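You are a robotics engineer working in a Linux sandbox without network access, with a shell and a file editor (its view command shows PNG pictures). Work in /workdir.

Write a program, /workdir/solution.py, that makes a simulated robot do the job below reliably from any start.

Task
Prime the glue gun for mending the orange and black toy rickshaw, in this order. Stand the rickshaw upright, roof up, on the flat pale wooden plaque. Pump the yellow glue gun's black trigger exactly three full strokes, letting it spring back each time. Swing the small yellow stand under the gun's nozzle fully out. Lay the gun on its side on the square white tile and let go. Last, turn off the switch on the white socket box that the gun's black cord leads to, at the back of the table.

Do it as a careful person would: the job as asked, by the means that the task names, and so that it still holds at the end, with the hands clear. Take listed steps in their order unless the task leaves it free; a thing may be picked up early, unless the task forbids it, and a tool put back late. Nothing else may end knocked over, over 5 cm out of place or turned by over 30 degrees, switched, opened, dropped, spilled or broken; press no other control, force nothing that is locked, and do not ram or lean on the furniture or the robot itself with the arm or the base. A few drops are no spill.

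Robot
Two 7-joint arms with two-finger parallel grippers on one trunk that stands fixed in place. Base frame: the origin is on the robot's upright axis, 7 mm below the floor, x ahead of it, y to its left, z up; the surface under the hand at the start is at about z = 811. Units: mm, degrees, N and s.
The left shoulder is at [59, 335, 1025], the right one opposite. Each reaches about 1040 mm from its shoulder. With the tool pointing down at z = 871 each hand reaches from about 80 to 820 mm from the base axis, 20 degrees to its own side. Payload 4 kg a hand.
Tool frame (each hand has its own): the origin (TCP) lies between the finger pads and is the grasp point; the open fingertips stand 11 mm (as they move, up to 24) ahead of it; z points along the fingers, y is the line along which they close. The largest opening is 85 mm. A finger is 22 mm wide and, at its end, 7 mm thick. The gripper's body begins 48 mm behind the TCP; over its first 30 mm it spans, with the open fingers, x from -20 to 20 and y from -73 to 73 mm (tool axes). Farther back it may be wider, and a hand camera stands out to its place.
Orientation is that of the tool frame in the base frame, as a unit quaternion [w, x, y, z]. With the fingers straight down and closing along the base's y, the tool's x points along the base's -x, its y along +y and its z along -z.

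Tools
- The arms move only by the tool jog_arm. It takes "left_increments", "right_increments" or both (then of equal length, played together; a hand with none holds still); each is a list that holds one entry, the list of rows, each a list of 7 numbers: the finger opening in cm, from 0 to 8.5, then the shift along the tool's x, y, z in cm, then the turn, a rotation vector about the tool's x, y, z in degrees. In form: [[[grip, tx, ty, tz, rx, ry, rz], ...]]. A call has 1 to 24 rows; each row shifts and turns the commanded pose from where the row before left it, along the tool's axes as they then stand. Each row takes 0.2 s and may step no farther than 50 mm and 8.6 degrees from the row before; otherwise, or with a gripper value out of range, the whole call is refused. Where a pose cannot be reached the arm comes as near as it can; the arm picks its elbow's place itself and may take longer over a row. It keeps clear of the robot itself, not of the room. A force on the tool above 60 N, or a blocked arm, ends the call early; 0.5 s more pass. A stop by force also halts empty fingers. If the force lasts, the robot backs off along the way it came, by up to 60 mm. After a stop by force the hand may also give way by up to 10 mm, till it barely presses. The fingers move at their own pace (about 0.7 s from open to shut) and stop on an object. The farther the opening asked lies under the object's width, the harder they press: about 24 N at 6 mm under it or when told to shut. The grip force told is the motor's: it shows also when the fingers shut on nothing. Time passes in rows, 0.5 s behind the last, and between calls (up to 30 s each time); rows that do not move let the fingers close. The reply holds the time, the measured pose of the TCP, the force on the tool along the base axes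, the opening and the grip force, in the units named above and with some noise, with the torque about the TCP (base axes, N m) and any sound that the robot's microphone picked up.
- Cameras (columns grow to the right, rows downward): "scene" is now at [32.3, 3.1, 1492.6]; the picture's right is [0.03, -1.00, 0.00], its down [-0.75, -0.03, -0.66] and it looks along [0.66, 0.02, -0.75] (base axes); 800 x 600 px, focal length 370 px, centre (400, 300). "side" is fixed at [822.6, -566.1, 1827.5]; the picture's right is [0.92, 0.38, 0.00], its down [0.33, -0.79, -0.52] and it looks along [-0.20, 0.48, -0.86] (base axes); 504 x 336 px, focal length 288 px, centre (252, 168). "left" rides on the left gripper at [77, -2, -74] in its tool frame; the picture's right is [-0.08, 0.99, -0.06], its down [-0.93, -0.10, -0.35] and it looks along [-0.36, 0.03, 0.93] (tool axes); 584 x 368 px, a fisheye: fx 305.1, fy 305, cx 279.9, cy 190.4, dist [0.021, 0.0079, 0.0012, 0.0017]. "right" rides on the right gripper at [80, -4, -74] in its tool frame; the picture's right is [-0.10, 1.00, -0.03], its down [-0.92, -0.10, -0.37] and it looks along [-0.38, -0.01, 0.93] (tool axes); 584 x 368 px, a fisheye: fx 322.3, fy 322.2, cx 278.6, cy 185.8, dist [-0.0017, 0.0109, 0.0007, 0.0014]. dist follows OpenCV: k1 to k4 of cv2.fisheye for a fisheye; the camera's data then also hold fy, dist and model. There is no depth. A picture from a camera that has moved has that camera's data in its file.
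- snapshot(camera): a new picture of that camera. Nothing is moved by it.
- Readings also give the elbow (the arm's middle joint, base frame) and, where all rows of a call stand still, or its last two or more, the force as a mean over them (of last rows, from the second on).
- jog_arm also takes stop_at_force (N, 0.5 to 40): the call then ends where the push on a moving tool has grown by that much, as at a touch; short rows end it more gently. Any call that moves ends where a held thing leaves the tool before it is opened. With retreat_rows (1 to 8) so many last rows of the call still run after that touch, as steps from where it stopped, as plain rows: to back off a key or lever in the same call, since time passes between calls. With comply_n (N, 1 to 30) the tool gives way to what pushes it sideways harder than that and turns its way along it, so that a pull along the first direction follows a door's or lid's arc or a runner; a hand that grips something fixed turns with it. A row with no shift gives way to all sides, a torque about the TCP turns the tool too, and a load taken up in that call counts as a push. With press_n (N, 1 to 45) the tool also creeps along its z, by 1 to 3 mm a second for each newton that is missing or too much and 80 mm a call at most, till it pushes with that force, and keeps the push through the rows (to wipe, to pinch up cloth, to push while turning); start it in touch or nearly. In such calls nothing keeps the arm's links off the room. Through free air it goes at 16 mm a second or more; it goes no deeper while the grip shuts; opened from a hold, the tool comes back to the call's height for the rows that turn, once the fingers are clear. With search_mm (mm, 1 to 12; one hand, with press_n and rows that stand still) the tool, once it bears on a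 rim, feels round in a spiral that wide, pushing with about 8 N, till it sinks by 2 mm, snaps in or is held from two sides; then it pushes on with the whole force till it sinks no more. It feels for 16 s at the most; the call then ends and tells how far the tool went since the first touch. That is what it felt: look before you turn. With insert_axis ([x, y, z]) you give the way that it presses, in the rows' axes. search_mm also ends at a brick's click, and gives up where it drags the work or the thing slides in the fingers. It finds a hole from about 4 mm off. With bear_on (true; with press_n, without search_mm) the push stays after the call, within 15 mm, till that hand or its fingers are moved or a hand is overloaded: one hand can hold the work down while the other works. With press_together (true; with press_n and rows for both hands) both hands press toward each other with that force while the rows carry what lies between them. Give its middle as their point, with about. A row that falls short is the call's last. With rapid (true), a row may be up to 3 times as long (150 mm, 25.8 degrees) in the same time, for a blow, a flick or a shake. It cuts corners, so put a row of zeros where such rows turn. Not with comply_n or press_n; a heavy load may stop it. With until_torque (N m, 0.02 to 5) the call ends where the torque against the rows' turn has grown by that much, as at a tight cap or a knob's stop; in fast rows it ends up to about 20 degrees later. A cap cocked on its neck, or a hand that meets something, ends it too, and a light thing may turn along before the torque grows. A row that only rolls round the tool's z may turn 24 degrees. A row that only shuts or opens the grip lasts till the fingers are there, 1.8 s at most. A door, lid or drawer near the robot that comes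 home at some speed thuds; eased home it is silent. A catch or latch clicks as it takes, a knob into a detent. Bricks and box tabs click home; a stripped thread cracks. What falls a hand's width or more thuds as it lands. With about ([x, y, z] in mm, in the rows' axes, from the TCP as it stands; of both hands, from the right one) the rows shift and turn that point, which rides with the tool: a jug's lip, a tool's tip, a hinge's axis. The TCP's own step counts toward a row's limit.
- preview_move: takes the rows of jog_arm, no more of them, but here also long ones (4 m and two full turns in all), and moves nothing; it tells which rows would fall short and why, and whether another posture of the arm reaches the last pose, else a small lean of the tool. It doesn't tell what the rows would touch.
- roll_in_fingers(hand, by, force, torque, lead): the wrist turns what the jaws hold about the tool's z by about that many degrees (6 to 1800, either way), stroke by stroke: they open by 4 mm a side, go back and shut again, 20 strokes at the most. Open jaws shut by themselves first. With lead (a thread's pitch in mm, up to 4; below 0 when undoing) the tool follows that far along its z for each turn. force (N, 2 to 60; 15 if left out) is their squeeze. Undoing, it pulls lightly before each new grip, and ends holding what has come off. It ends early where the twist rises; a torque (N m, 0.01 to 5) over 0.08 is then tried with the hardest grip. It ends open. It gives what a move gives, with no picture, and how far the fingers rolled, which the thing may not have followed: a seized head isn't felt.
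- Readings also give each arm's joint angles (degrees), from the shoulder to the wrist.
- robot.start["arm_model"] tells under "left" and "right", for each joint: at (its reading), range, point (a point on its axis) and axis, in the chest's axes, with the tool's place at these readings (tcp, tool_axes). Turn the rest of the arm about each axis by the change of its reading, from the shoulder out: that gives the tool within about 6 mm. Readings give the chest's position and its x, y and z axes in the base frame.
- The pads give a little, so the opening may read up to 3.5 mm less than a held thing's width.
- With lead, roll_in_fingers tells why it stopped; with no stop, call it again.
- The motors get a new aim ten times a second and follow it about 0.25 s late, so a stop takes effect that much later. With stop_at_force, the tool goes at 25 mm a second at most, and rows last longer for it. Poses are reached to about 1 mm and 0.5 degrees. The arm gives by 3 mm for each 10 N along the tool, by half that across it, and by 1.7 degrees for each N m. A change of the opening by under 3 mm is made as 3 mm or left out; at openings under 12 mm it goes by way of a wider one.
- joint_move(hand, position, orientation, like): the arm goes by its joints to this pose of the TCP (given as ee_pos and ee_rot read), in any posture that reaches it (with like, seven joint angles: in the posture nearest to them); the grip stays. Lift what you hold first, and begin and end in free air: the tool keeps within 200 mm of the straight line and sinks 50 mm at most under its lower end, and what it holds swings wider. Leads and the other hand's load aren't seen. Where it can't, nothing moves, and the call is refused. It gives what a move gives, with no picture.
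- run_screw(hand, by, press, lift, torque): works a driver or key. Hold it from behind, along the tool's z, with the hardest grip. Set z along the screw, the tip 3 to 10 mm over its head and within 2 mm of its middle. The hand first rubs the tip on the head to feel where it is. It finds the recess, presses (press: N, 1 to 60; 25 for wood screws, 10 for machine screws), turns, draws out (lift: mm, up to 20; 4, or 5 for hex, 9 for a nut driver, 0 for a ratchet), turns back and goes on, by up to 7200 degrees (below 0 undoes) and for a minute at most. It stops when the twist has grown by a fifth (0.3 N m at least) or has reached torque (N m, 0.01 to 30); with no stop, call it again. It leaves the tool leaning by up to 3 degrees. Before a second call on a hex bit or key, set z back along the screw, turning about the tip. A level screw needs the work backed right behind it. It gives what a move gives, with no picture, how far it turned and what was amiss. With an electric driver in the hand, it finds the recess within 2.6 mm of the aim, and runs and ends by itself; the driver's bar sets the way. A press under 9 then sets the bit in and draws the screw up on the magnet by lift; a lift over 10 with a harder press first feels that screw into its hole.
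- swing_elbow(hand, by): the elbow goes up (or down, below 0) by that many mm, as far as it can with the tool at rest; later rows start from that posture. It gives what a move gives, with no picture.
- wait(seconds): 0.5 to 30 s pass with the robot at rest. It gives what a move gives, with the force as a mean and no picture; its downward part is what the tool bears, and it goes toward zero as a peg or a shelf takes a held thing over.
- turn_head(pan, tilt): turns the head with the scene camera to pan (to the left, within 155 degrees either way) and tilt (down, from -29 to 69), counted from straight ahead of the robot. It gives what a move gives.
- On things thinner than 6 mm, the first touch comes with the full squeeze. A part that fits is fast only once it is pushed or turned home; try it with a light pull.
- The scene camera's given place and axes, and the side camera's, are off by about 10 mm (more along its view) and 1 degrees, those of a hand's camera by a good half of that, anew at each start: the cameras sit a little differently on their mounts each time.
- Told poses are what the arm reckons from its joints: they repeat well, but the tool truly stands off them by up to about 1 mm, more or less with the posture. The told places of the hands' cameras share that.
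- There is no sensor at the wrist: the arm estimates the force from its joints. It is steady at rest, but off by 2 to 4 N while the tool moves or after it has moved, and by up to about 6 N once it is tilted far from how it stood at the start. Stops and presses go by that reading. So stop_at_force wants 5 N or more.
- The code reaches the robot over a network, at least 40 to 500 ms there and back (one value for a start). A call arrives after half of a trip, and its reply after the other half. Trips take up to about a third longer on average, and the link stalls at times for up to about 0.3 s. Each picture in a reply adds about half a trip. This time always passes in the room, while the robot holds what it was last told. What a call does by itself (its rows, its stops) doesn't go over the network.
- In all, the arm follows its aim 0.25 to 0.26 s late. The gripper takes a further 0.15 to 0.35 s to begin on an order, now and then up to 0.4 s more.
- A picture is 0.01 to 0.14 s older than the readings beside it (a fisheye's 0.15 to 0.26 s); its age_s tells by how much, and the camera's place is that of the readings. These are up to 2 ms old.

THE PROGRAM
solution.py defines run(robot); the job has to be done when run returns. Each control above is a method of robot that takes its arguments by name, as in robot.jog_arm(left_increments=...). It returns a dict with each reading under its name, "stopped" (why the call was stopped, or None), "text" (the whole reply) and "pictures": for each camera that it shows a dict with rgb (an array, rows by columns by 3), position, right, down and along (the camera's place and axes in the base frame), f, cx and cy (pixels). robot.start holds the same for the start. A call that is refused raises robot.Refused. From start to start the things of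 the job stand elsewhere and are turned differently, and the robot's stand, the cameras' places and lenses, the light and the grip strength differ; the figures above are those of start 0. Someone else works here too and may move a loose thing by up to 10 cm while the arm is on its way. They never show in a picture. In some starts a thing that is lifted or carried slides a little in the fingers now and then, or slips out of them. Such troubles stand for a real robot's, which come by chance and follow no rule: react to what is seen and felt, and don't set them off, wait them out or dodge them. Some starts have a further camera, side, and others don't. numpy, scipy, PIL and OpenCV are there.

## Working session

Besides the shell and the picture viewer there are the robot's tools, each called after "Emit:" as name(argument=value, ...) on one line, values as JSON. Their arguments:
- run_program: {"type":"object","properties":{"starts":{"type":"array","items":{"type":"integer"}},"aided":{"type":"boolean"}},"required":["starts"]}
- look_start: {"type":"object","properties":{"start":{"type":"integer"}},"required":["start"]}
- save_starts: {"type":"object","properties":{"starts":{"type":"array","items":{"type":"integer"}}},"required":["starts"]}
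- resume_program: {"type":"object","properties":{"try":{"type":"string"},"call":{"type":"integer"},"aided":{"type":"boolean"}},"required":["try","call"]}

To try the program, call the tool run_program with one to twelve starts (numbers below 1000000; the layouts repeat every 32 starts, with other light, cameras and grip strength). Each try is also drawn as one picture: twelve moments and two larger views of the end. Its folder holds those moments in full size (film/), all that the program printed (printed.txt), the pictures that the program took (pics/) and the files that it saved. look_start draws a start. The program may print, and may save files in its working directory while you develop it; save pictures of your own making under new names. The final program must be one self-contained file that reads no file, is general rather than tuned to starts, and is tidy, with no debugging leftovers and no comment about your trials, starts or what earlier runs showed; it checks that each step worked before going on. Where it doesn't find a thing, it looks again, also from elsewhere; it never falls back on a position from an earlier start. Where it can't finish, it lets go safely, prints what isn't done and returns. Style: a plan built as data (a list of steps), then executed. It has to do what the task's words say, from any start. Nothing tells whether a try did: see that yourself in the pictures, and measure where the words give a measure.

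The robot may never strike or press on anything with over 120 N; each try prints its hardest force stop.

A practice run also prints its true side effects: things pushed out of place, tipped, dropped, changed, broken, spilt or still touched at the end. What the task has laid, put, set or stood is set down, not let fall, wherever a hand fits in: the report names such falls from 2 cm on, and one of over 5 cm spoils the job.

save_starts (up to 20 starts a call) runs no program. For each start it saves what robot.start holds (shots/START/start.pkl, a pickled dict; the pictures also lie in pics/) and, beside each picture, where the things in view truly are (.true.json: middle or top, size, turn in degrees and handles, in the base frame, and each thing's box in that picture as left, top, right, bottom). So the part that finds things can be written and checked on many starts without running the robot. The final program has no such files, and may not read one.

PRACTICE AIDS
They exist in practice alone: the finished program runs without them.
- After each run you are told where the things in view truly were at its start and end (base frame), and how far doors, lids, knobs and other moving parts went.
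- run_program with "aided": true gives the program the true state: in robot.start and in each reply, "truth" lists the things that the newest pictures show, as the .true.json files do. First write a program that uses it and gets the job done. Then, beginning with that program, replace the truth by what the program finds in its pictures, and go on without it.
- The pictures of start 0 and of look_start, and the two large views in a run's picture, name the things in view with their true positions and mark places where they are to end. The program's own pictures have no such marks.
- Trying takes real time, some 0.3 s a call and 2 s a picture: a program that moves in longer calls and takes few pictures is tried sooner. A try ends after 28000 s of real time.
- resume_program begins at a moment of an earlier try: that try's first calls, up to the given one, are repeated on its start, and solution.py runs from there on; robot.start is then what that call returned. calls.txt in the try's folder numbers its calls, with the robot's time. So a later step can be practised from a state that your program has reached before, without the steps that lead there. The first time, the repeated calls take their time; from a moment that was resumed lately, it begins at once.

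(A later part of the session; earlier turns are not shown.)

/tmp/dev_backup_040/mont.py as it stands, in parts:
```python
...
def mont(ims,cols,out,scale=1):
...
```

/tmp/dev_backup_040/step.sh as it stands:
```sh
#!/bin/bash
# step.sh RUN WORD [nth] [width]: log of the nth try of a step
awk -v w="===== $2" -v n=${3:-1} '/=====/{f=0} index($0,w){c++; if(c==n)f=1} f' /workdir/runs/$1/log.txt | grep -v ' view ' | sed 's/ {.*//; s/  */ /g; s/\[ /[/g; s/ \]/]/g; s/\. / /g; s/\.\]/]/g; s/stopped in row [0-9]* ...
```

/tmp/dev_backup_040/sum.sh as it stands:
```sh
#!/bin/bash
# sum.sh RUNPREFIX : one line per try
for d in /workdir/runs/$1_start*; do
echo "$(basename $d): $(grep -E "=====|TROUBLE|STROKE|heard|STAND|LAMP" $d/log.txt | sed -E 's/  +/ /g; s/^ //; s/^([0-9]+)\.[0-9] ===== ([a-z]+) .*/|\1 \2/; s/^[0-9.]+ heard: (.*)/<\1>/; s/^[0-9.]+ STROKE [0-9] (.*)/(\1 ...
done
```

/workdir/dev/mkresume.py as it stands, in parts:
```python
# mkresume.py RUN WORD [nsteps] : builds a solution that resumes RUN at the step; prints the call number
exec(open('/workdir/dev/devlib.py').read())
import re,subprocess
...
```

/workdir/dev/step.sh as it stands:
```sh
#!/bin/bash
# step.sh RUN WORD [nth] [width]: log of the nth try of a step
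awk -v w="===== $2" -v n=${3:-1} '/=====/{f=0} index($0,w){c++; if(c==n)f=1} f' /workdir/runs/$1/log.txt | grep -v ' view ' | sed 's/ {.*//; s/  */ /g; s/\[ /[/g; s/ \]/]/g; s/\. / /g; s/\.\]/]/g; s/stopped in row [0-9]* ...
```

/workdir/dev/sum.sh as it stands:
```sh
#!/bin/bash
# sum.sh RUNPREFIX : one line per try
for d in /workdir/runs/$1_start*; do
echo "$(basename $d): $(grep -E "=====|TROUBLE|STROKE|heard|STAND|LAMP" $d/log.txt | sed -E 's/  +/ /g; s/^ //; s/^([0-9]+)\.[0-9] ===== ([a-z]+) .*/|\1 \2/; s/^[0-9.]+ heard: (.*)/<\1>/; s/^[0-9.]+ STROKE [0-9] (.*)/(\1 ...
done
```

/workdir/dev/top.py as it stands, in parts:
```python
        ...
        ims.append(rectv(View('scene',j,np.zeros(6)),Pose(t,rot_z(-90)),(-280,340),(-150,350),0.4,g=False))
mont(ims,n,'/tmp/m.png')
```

Emit:
run_program(starts=[27,28,29,30,31])

```text
start 27: the program ran to its end; ended at 316 s after 149 calls; force stops 0; side effects: none; picture: runs/041_start27/film.png
truly, at the start (base frame, mm): toy rickshaw middle [443.0, 374.0, 815.0], turned 41.0 degrees; wooden plaque middle [222.0, 274.0, 790.0], turned 174.0 degrees; glue gun trigger middle [573.0, 125.0, 805.0], slid to -0.0 (shut 0.0, open 14.0); glue gun stand middle [654.0, 124.0, 815.0], turned to 0.0 degrees (shut 0.0, open 80.0); glue gun middle [589.0, 142.0, 807.0], turned 9.0 degrees; ceramic tile middle [295.0, -108.0, 787.0], turned -114.0 degrees; socket switch middle [890.0, -326.0, 836.0], turned to 10.0 degrees (shut -10.0, open 10.0); toy truck middle [541.0, -111.0, 810.0], turned -77.0 degrees; rear axle middle [533.0, -76.0, 796.0], turned to 0.0 degrees (shut 0.0, open 360.0); front axle middle [549.0, -144.0, 796.0], turned to 0.0 degrees (shut 0.0, open 360.0); glue gun cord middle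 [546.0, -150.0, 791.0]; toy wheel middle [433.0, 333.0, 793.0], turned 31.0 degrees; clay pot middle [570.0, -253.0, 819.0], turned -89.0 degrees; toy wheel middle [654.0, 325.0, 787.0], turned -89.0 degrees; red paint jar middle [658.0, 216.0, 803.0], turned -117.0 degrees; toy wheel middle [666.0, 342.0, 787.0], turned -65.0 degrees
truly, at the end (base frame, mm): toy rickshaw middle [223.0, 277.0, 827.0], turned -157.0 degrees; wooden plaque middle [222.0, 274.0, 790.0], turned 174.0 degrees; glue gun trigger middle [301.0, -99.0, 805.0], slid to -0.0 (shut 0.0, open 14.0); glue gun stand middle [261.0, -155.0, 805.0], turned to 80.0 degrees (shut 0.0, open 80.0); glue gun middle [308.0, -121.0, 804.0], turned -111.0 degrees; ceramic tile middle [295.0, -107.0, 787.0], turned -115.0 degrees; socket switch middle [889.0, -326.0, 836.0], turned to -10.0 degrees (shut -10.0, open 10.0)
truly, parts that move: glue gun trigger slides from 0 (shut) to 14 (open) mm: -0 at the start, -0 to 14.4 on the way, -0 at the end; glue gun stand turns from 0 (shut) to 80 (open) degrees: 0 at the start, 0 to 80 on the way, 80 at the end; socket switch turns from -10 (shut) to 10 (open) degrees: 10 at the start, -10 to 10 on the way, -10 at the end; rear axle turns from 0 (shut) to 360 (open) degrees: 0 at the start, 0 to 0 on the way, 0 at the end; front axle turns from 0 (shut) to 360 (open) degrees: 0 at the start, 0 to 0 on the way, 0 at the end; spray bottle trigger turns from 0 (shut) to 20 (open) degrees: -0 at the start, -0 to -0 on the way, -0 at the end
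All steps done.

start 28: the program ran to its end; ended at 329 s after 151 calls; force stops 0; side effects: none; picture: runs/041_start28/film.png
truly, at the start (base frame, mm): toy rickshaw middle [511.0, 584.0, 852.0], turned -165.0 degrees; wooden plaque middle [305.0, 200.0, 826.0], turned -110.0 degrees; glue gun trigger middle [617.0, 96.0, 841.0], slid to -0.0 (shut 0.0, open 15.0); glue gun stand middle [702.0, 95.0, 852.0], turned to 0.0 degrees (shut 0.0, open 80.0); glue gun middle [633.0, 113.0, 843.0], turned 8.0 degrees; ceramic tile middle [253.0, -134.0, 823.0], turned -132.0 degrees; socket switch middle [947.0, -376.0, 874.0], turned to 10.0 degrees (shut -10.0, open 10.0); toy wheel middle [702.0, 305.0, 823.0], turned -89.0 degrees; red paint jar middle [705.0, 191.0, 840.0], turned -117.0 degrees; toy wheel middle [714.0, 323.0, 823.0], turned -64.0 degrees; yellow paint jar middle [697.0, 157.0, 840.0], turned -149.0 degrees; toy wheel middle [726.0, 305.0, 823.0], turned -39.0 degrees; rear axle middle [575.0, -114.0, 832.0], turned to 0.0 degrees (shut 0.0, open 360.0); toy truck middle [583.0, -151.0, 846.0], turned -77.0 degrees; orange paint jar middle [741.0, 197.0, 840.0], turned -124.0 degrees; blue paint jar middle [732.0, 164.0, 840.0], turned -159.0 degrees
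truly, at the end (base frame, mm): toy rickshaw middle [305.0, 198.0, 865.0], turned -112.0 degrees; wooden plaque middle [305.0, 200.0, 826.0], turned -110.0 degrees; glue gun trigger middle [265.0, -117.0, 840.0], slid to -0.0 (shut 0.0, open 15.0); glue gun stand middle [237.0, -183.0, 841.0], turned to 80.0 degrees (shut 0.0, open 80.0); glue gun middle [277.0, -137.0, 838.0], turned -98.0 degrees; ceramic tile middle [250.0, -134.0, 823.0], turned -133.0 degrees; socket switch middle [946.0, -376.0, 874.0], turned to -10.0 degrees (shut -10.0, open 10.0); toy wheel middle [295.0, 241.0, 842.0], turned -126.0 degrees; glue gun cord middle [511.0, -226.0, 827.0]; clay pot middle [613.0, -299.0, 856.0], turned -89.0 degrees
truly, parts that move: glue gun trigger slides from 0 (shut) to 15 (open) mm: -0 at the start, -0 to 15 on the way, -0 at the end; glue gun stand turns from 0 (shut) to 80 (open) degrees: 0 at the start, 0 to 80 on the way, 80 at the end; socket switch turns from -10 (shut) to 10 (open) degrees: 10 at the start, -10 to 10 on the way, -10 at the end; rear axle turns from 0 (shut) to 360 (open) degrees: 0 at the start, 0 to 0 on the way, 0 at the end; front axle turns from 0 (shut) to 360 (open) degrees: 0 at the start, 0 to 0 on the way, 0 at the end; spray bottle trigger turns from 0 (shut) to 20 (open) degrees: -0 at the start, -0 to -0 on the way, -0 at the end
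All steps done.

start 29: the program ran to its end; ended at 328 s after 169 calls; force stops 0; side effects: none; picture: runs/041_start29/film.png
truly, at the start (base frame, mm): toy rickshaw middle [563.0, 272.0, 765.0], turned 1.0 degrees; wooden plaque middle [406.0, 427.0, 742.0], turned -40.0 degrees; glue gun trigger middle [650.0, 41.0, 756.0], slid to -0.0 (shut 0.0, open 13.0); glue gun stand middle [725.0, 29.0, 765.0], turned to 0.0 degrees (shut 0.0, open 80.0); glue gun middle [667.0, 55.0, 758.0], turned 0.0 degrees; ceramic tile middle [422.0, 140.0, 740.0], turned -168.0 degrees; socket switch middle [884.0, -417.0, 785.0], turned to 10.0 degrees (shut -10.0, open 10.0); toy wheel middle [532.0, 249.0, 745.0], turned -9.0 degrees; toy truck middle [590.0, -173.0, 761.0], turned -85.0 degrees; rear axle middle [587.0, -139.0, 748.0], turned to 0.0 degrees (shut 0.0, open 360.0); front axle middle [593.0, -204.0, 748.0], turned to 0.0 degrees (shut 0.0, open 360.0); glue gun cord middle [595.0, -209.0, 743.0]; clay pot middle [598.0, -307.0, 770.0], turned -97.0 degrees; toy wheel middle [752.0, 216.0, 739.0], turned -97.0 degrees; toy wheel middle [765.0, 230.0, 739.0], turned -72.0 degrees; red paint jar middle [741.0, 114.0, 755.0], turned -125.0 degrees
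truly, at the end (base frame, mm): toy rickshaw middle [405.0, 425.0, 777.0], turned -41.0 degrees; wooden plaque middle [407.0, 427.0, 742.0], turned -40.0 degrees; glue gun trigger middle [430.0, 146.0, 756.0], slid to -0.0 (shut 0.0, open 13.0); glue gun stand middle [401.0, 89.0, 756.0], turned to 80.0 degrees (shut 0.0, open 80.0); glue gun middle [440.0, 127.0, 756.0], turned -103.0 degrees; ceramic tile middle [421.0, 142.0, 740.0], turned -168.0 degrees; socket switch middle [883.0, -417.0, 785.0], turned to -10.0 degrees (shut -10.0, open 10.0); toy wheel middle [366.0, 429.0, 756.0], turned -55.0 degrees
truly, parts that move: glue gun trigger slides from 0 (shut) to 13 (open) mm: -0 at the start, -0 to 13.4 on the way, -0 at the end; glue gun stand turns from 0 (shut) to 80 (open) degrees: 0 at the start, 0 to 80 on the way, 80 at the end; socket switch turns from -10 (shut) to 10 (open) degrees: 10 at the start, -10 to 10 on the way, -10 at the end; rear axle turns from 0 (shut) to 360 (open) degrees: 0 at the start, 0 to 0 on the way, 0 at the end; front axle turns from 0 (shut) to 360 (open) degrees: 0 at the start, 0 to 0 on the way, 0 at the end; spray bottle trigger turns from 0 (shut) to 20 (open) degrees: -0 at the start, -0 to -0 on the way, -0 at the end
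All steps done.

start 30: the program ran to its end; ended at 285 s after 156 calls; force stops 0; side effects: none; picture: runs/041_start30/film.png
truly, at the start (base frame, mm): toy rickshaw middle [505.0, 144.0, 831.0], turned 22.0 degrees; wooden plaque middle [275.0, 461.0, 805.0], turned -159.0 degrees; glue gun trigger middle [606.0, -55.0, 821.0], slid to -0.0 (shut 0.0, open 15.0); glue gun stand middle [688.0, -61.0, 830.0], turned to 0.0 degrees (shut 0.0, open 80.0); glue gun middle [623.0, -39.0, 822.0], turned 5.0 degrees; ceramic tile middle [261.0, -25.0, 803.0], turned -34.0 degrees; socket switch middle [900.0, -533.0, 852.0], turned to 10.0 degrees (shut -10.0, open 10.0); toy wheel middle [482.0, 108.0, 808.0], turned 3.0 degrees; rear axle middle [553.0, -257.0, 812.0], turned to 0.0 degrees (shut 0.0, open 360.0); toy truck middle [559.0, -293.0, 825.0], turned -80.0 degrees; front axle middle [565.0, -327.0, 812.0], turned to 0.0 degrees (shut 0.0, open 360.0); glue gun cord middle [576.0, -335.0, 806.0]; toy wheel middle [701.0, 144.0, 802.0], turned -92.0 degrees; red paint jar middle [698.0, 32.0, 819.0], turned -120.0 degrees; toy wheel middle [714.0, 160.0, 802.0], turned -67.0 degrees; yellow paint jar middle [688.0, 0.0, 819.0], turned -152.0 degrees
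truly, at the end (base frame, mm): toy rickshaw middle [275.0, 461.0, 843.0], turned -40.0 degrees; wooden plaque middle [275.0, 461.0, 805.0], turned -159.0 degrees; glue gun trigger middle [269.0, -22.0, 820.0], slid to -0.0 (shut 0.0, open 15.0); glue gun stand middle [244.0, -88.0, 821.0], turned to 80.0 degrees (shut 0.0, open 80.0); glue gun middle [282.0, -42.0, 819.0], turned -96.0 degrees; ceramic tile middle [261.0, -25.0, 803.0], turned -34.0 degrees; socket switch middle [899.0, -533.0, 852.0], turned to -10.0 degrees (shut -10.0, open 10.0); toy wheel middle [232.0, 465.0, 821.0], turned -49.0 degrees; clay pot middle [579.0, -439.0, 835.0], turned -92.0 degrees; sponge middle [484.0, 656.0, 816.0]; glue gun cord middle [504.0, -268.0, 807.0]; front axle middle [565.0, -327.0, 812.0], turned to 0.0 degrees (shut 0.0, open 360.0); toy truck middle [559.0, -293.0, 825.0], turned -80.0 degrees
truly, parts that move: glue gun trigger slides from 0 (shut) to 15 (open) mm: -0 at the start, -0 to 14.6 on the way, -0 at the end; glue gun stand turns from 0 (shut) to 80 (open) degrees: 0 at the start, 0 to 80 on the way, 80 at the end; socket switch turns from -10 (shut) to 10 (open) degrees: 10 at the start, -10 to 10 on the way, -10 at the end; rear axle turns from 0 (shut) to 360 (open) degrees: 0 at the start, 0 to 0 on the way, 0 at the end; front axle turns from 0 (shut) to 360 (open) degrees: 0 at the start, 0 to 0 on the way, 0 at the end; spray bottle trigger turns from 0 (shut) to 20 (open) degrees: -0 at the start, -0 to -0 on the way, -0 at the end
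All steps done.

start 31: the program ran to its end; ended at 317 s after 154 calls; force stops 1, the hardest at 60 N; side effects: none; picture: runs/041_start31/film.png
truly, at the start (base frame, mm): toy rickshaw middle [514.0, 537.0, 754.0], turned -20.0 degrees; wooden plaque middle [329.0, 404.0, 731.0], turned -10.0 degrees; glue gun trigger middle [637.0, 90.0, 744.0], slid to -0.0 (shut 0.0, open 13.0); glue gun stand middle [711.0, 94.0, 753.0], turned to 0.0 degrees (shut 0.0, open 80.0); glue gun middle [650.0, 106.0, 746.0], turned 12.0 degrees; ceramic tile middle [352.0, 5.0, 728.0], turned -85.0 degrees; socket switch middle [955.0, -306.0, 773.0], turned to 10.0 degrees (shut -10.0, open 10.0); toy wheel middle [477.0, 527.0, 733.0], turned -28.0 degrees; toy truck middle [622.0, -129.0, 749.0], turned -73.0 degrees; rear axle middle [612.0, -97.0, 736.0], turned to 0.0 degrees (shut 0.0, open 360.0); glue gun cord middle [605.0, -157.0, 731.0]; toy wheel middle [699.0, 280.0, 728.0], turned -85.0 degrees; toy wheel middle [709.0, 296.0, 728.0], turned -60.0 degrees; front axle middle [631.0, -159.0, 736.0], turned to 0.0 degrees (shut 0.0, open 360.0); toy wheel middle [721.0, 280.0, 728.0], turned -35.0 degrees; newspaper middle [755.0, 372.0, 726.0], its own corners [[632.0, 525.0, 747.0], [628.0, 204.0, 731.0], [888.0, 209.0, 725.0], [882.0, 539.0, 729.0]], 100% lying open
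truly, at the end (base frame, mm): toy rickshaw middle [328.0, 404.0, 765.0], turned -58.0 degrees; wooden plaque middle [329.0, 404.0, 731.0], turned -10.0 degrees; glue gun trigger middle [360.0, 13.0, 745.0], slid to -0.0 (shut 0.0, open 13.0); glue gun stand middle [343.0, -49.0, 745.0], turned to 80.0 degrees (shut 0.0, open 80.0); glue gun middle [373.0, -4.0, 744.0], turned -91.0 degrees; ceramic tile middle [345.0, 4.0, 728.0], turned -84.0 degrees; socket switch middle [954.0, -306.0, 773.0], turned to -10.0 degrees (shut -10.0, open 10.0)
truly, parts that move: glue gun trigger slides from 0 (shut) to 13 (open) mm: -0 at the start, -0 to 13.3 on the way, -0 at the end; glue gun stand turns from 0 (shut) to 80 (open) degrees: 0 at the start, 0 to 80 on the way, 80 at the end; socket switch turns from -10 (shut) to 10 (open) degrees: 10 at the start, -10 to 10 on the way, -10 at the end; rear axle turns from 0 (shut) to 360 (open) degrees: 0 at the start, 0 to 0 on the way, 0 at the end; front axle turns from 0 (shut) to 360 (open) degrees: 0 at the start, 0 to 0 on the way, 0 at the end; spray bottle trigger turns from 0 (shut) to 20 (open) degrees: -0 at the start, -0 to -0 on the way, -0 at the end
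All steps done.
```

```bash
cd /workdir && bash dev/sum.sh 041; bash dev/step.sh 041_start31 turn 1 150 | sed 's/ q \[[^]]*\]//' | tail -22 | head -19; python3 - <<'EOF'
exec(open('/workdir/dev/devlib.py').read())
ims=[]
for d in sorted(glob.glob('/workdir/runs/04[01]_start*')):
    f=sorted(glob.glob(d+'/film/*.png'))[-1]; im=cv2.imread(f); h,w=im.shape[:2]
    im=cv2.resize(im[int(h*.3):int(h*.8),int(w*.2):int(w*.8)],(300,188),interpolation=cv2.INTER_AREA); cv2.putText(im,d[-2:],(3,15),0,0.5,(0,0,255),1); ims.append(im)
mont(ims,5,'/tmp/m.png')
EOF
```

```text
041_start27: |0 find |81 stand |113 draw |148 pump <click> (-0.48 70.7) <click> (-0.48 70.0) <click> (-0.48 65.5) |195 swing 56.0 <click> 132.0 |235 lay |273 turn <click> L 0.58 0.78 
041_start28: |0 find |85 stand |116 draw |150 pump (-0.16 68.8) (-0.16 69.3) (-0.16 69.0) |201 swing 59.0 <click> 137.0 |241 lay |282 turn <click> L 0.6 0.8 
041_start29: |0 find |81 stand |104 draw |132 pump <click> (1.46 62.4) <click> (1.46 62.1) <click> (1.46 56.0) |188 swing 63.0 <click> 137.0 |225 lay |290 turn <click> L 0.58 0.79 
041_start30: |0 find |77 stand |102 draw |129 pump <click> (-0.04 96.8) <click> (-0.34 96.9) <click> (0.56 96.7) |168 swing 51.0 <click> 136.0 |203 lay |237 turn <click> L 0.6 0.8 
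041_start31: |0 find |89 stand |116 draw |142 pump <click> (1.09 68.4) <click> (0.19 60.9) <click> (0.19 61.2) |189 swing 58.0 <click> 138.0 |227 lay |264 turn <click> L 0.59 0.8 
 285.6 mv r [814 -314 972] h 2 l 40 err 1.1 0.1 F [-0.1 -0.1 -0.6] w 85.2 0.1 
 285.6 locate socket box right [0.7, 0.04, 0.07, 0.04, 0.01, 0.08]
 285.6 SEEK socket box [953.5 -306.2 770.2] yaw 5.1 tilt 0
 288.9 mv r [840 -290 904] h 3 l 40 err 0.7 0.4 F [1 -0.1 -1.6] w 85.2 0 
 288.9 SOCKET 0.79 [953.2 -306.2 771] yaw 5 tilt 0
 290.6 mv r [845 -290 863] h 4 l 40 err 1.3 0.4 F [2.3 0.7 1.2] w 85.2 0 
 290.6 SOCKET 0.8 [953.3 -306.2 771.9] yaw 4.9 tilt 0
 293.2 mv r [846 -289 864] h 4 l 40 err 1.2 0 F [0.5 -0.2 0] w 0 54.9 
 295.4 mv r [934 -307 820] h 5 l 40 err 0.8 0.4 F [0.2 1.4 1.4] w 0 55.2 
 298.5 mv r [934 -308 804] h 5 l 40 err 6.7 0.5 F [-1.5 0.4 6.8] w 0 59.6 
 300 mv r [934 -308 804] h 5 l 41 err 3.7 0.4 F [2 1.9 7.2] w 0 58.8 
 301.5 mv r [934 -308 804] h 5 l 41 err 4 0.3 F [2.3 1.9 10.7] w 0 59.1 
 303.1 mv r [934 -308 803] h 5 l 41 err 4.3 0.4 F [1.6 1.7 14.1] w 0 58.9 
 304.6 mv r [933 -308 803] h 5 l 42 err 5.2 0.6 F [5.4 1.7 16.6] w 0 59.2 
 306.1 mv r [933 -308 803] h 5 l 42 err 4.8 0.3 F [1.9 1.5 21.3] w 0 59.3 
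 307.6 heard: click
 307.6 mv r [930 -308 798] h 5 l 42 err 0.7 0.4 F [-1.4 -0.2 3.3] w 0 58.9 the force on the tool passed its limit at 
 309.1 mv r [940 -306 840] h 5 l 42 err 1.3 0.2 F [0.5 1.1 -0.9] w 0 55.2 
 310.2 mv r [921 -310 857] h 5 l 40 err 0.9 0.5 F [1.4 0.2 -1.3] w 0 55.6 
```

View /tmp/m.png

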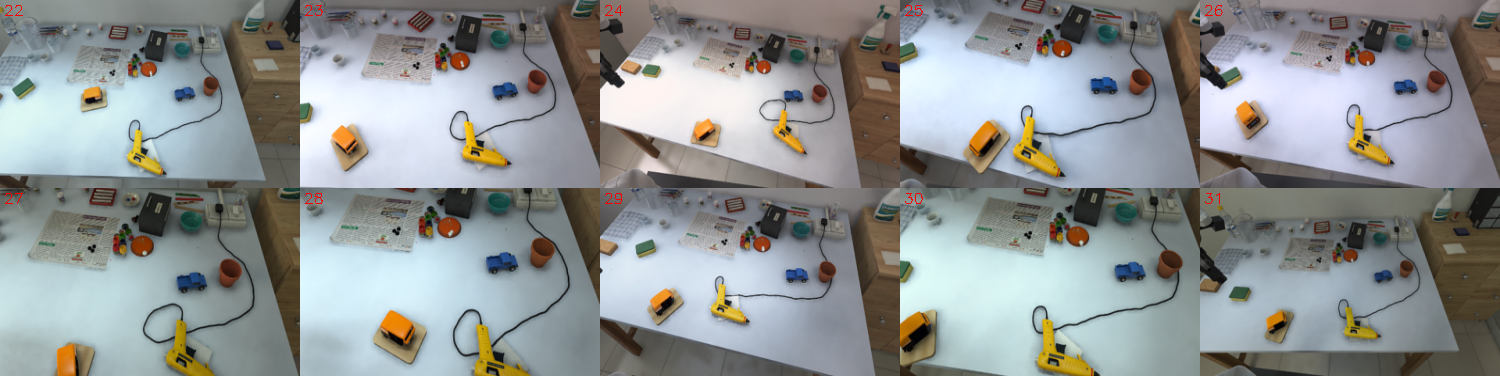

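```bash
cd /workdir && for d in runs/02[789]_start* runs/036* runs/039* runs/04[01]*; do grep -B3 -- "  -> " $d/log.txt | grep -E "FOLLOW|->" | sed 's/ ERR.*//; s/  */ /g' | awk -v d=$(basename $d) '/FOLLOW/{l=$0} /->/{print d, l, $0}' | cut -c1-170; done; grep -c "" /dev/null; for d in runs/039* runs/04[01]*; do echo -n "$(basename $d | cut -c10-):"; awk '/===== turn/{f=1} f' $d/log.txt | grep -B1 "heard" | head -1 | sed -E 's/.*F \[ *[-0-9.]+ +[-0-9.]+ +([-0-9.]+) *\].*/\1/' | tr '\n' ' '; done
```

```text
029_start20  328.3 FOLLOW tile 0.58 [ 329. -103. 823.3] yaw 31.6 tilt 0.0  328.3 -> [ 329. -103. 823.3] yaw 31.6 tilt 0.0
036_start41  242.5 FOLLOW tile 0.5 [364.8 -83. 712.6] yaw 39.6 tilt 0.0  242.5 -> [ 340. -101.5 712.1] yaw 39.0 tilt 0.1
039_start47   345.7 -> [ 415. -175.3 728.6] yaw 8.5 tilt 0.0
039_start66  266.1 FOLLOW glue gun 0.45 [573.9 101.3 797.4] yaw -82.9 tilt 34.5  266.1 -> [578.2 92.4 739.6] yaw -79.3 tilt 8.6
040_start25  104.6 FOLLOW plaque 0.85 [278.8 250.5 814.2] yaw 149.3 tilt 0.0  104.6 -> [278.8 250.5 814.2] yaw 149.3 tilt 0.0
0
35:2.9 37:-0.7 47:9. 50:0.2 52:3.4 66:6.2 22:1.8 23:13.9 24:15.2 25:13.6 26:3.5 27:0.3 28:4.7 29:9.9 30:12.2 31:21.3 
```

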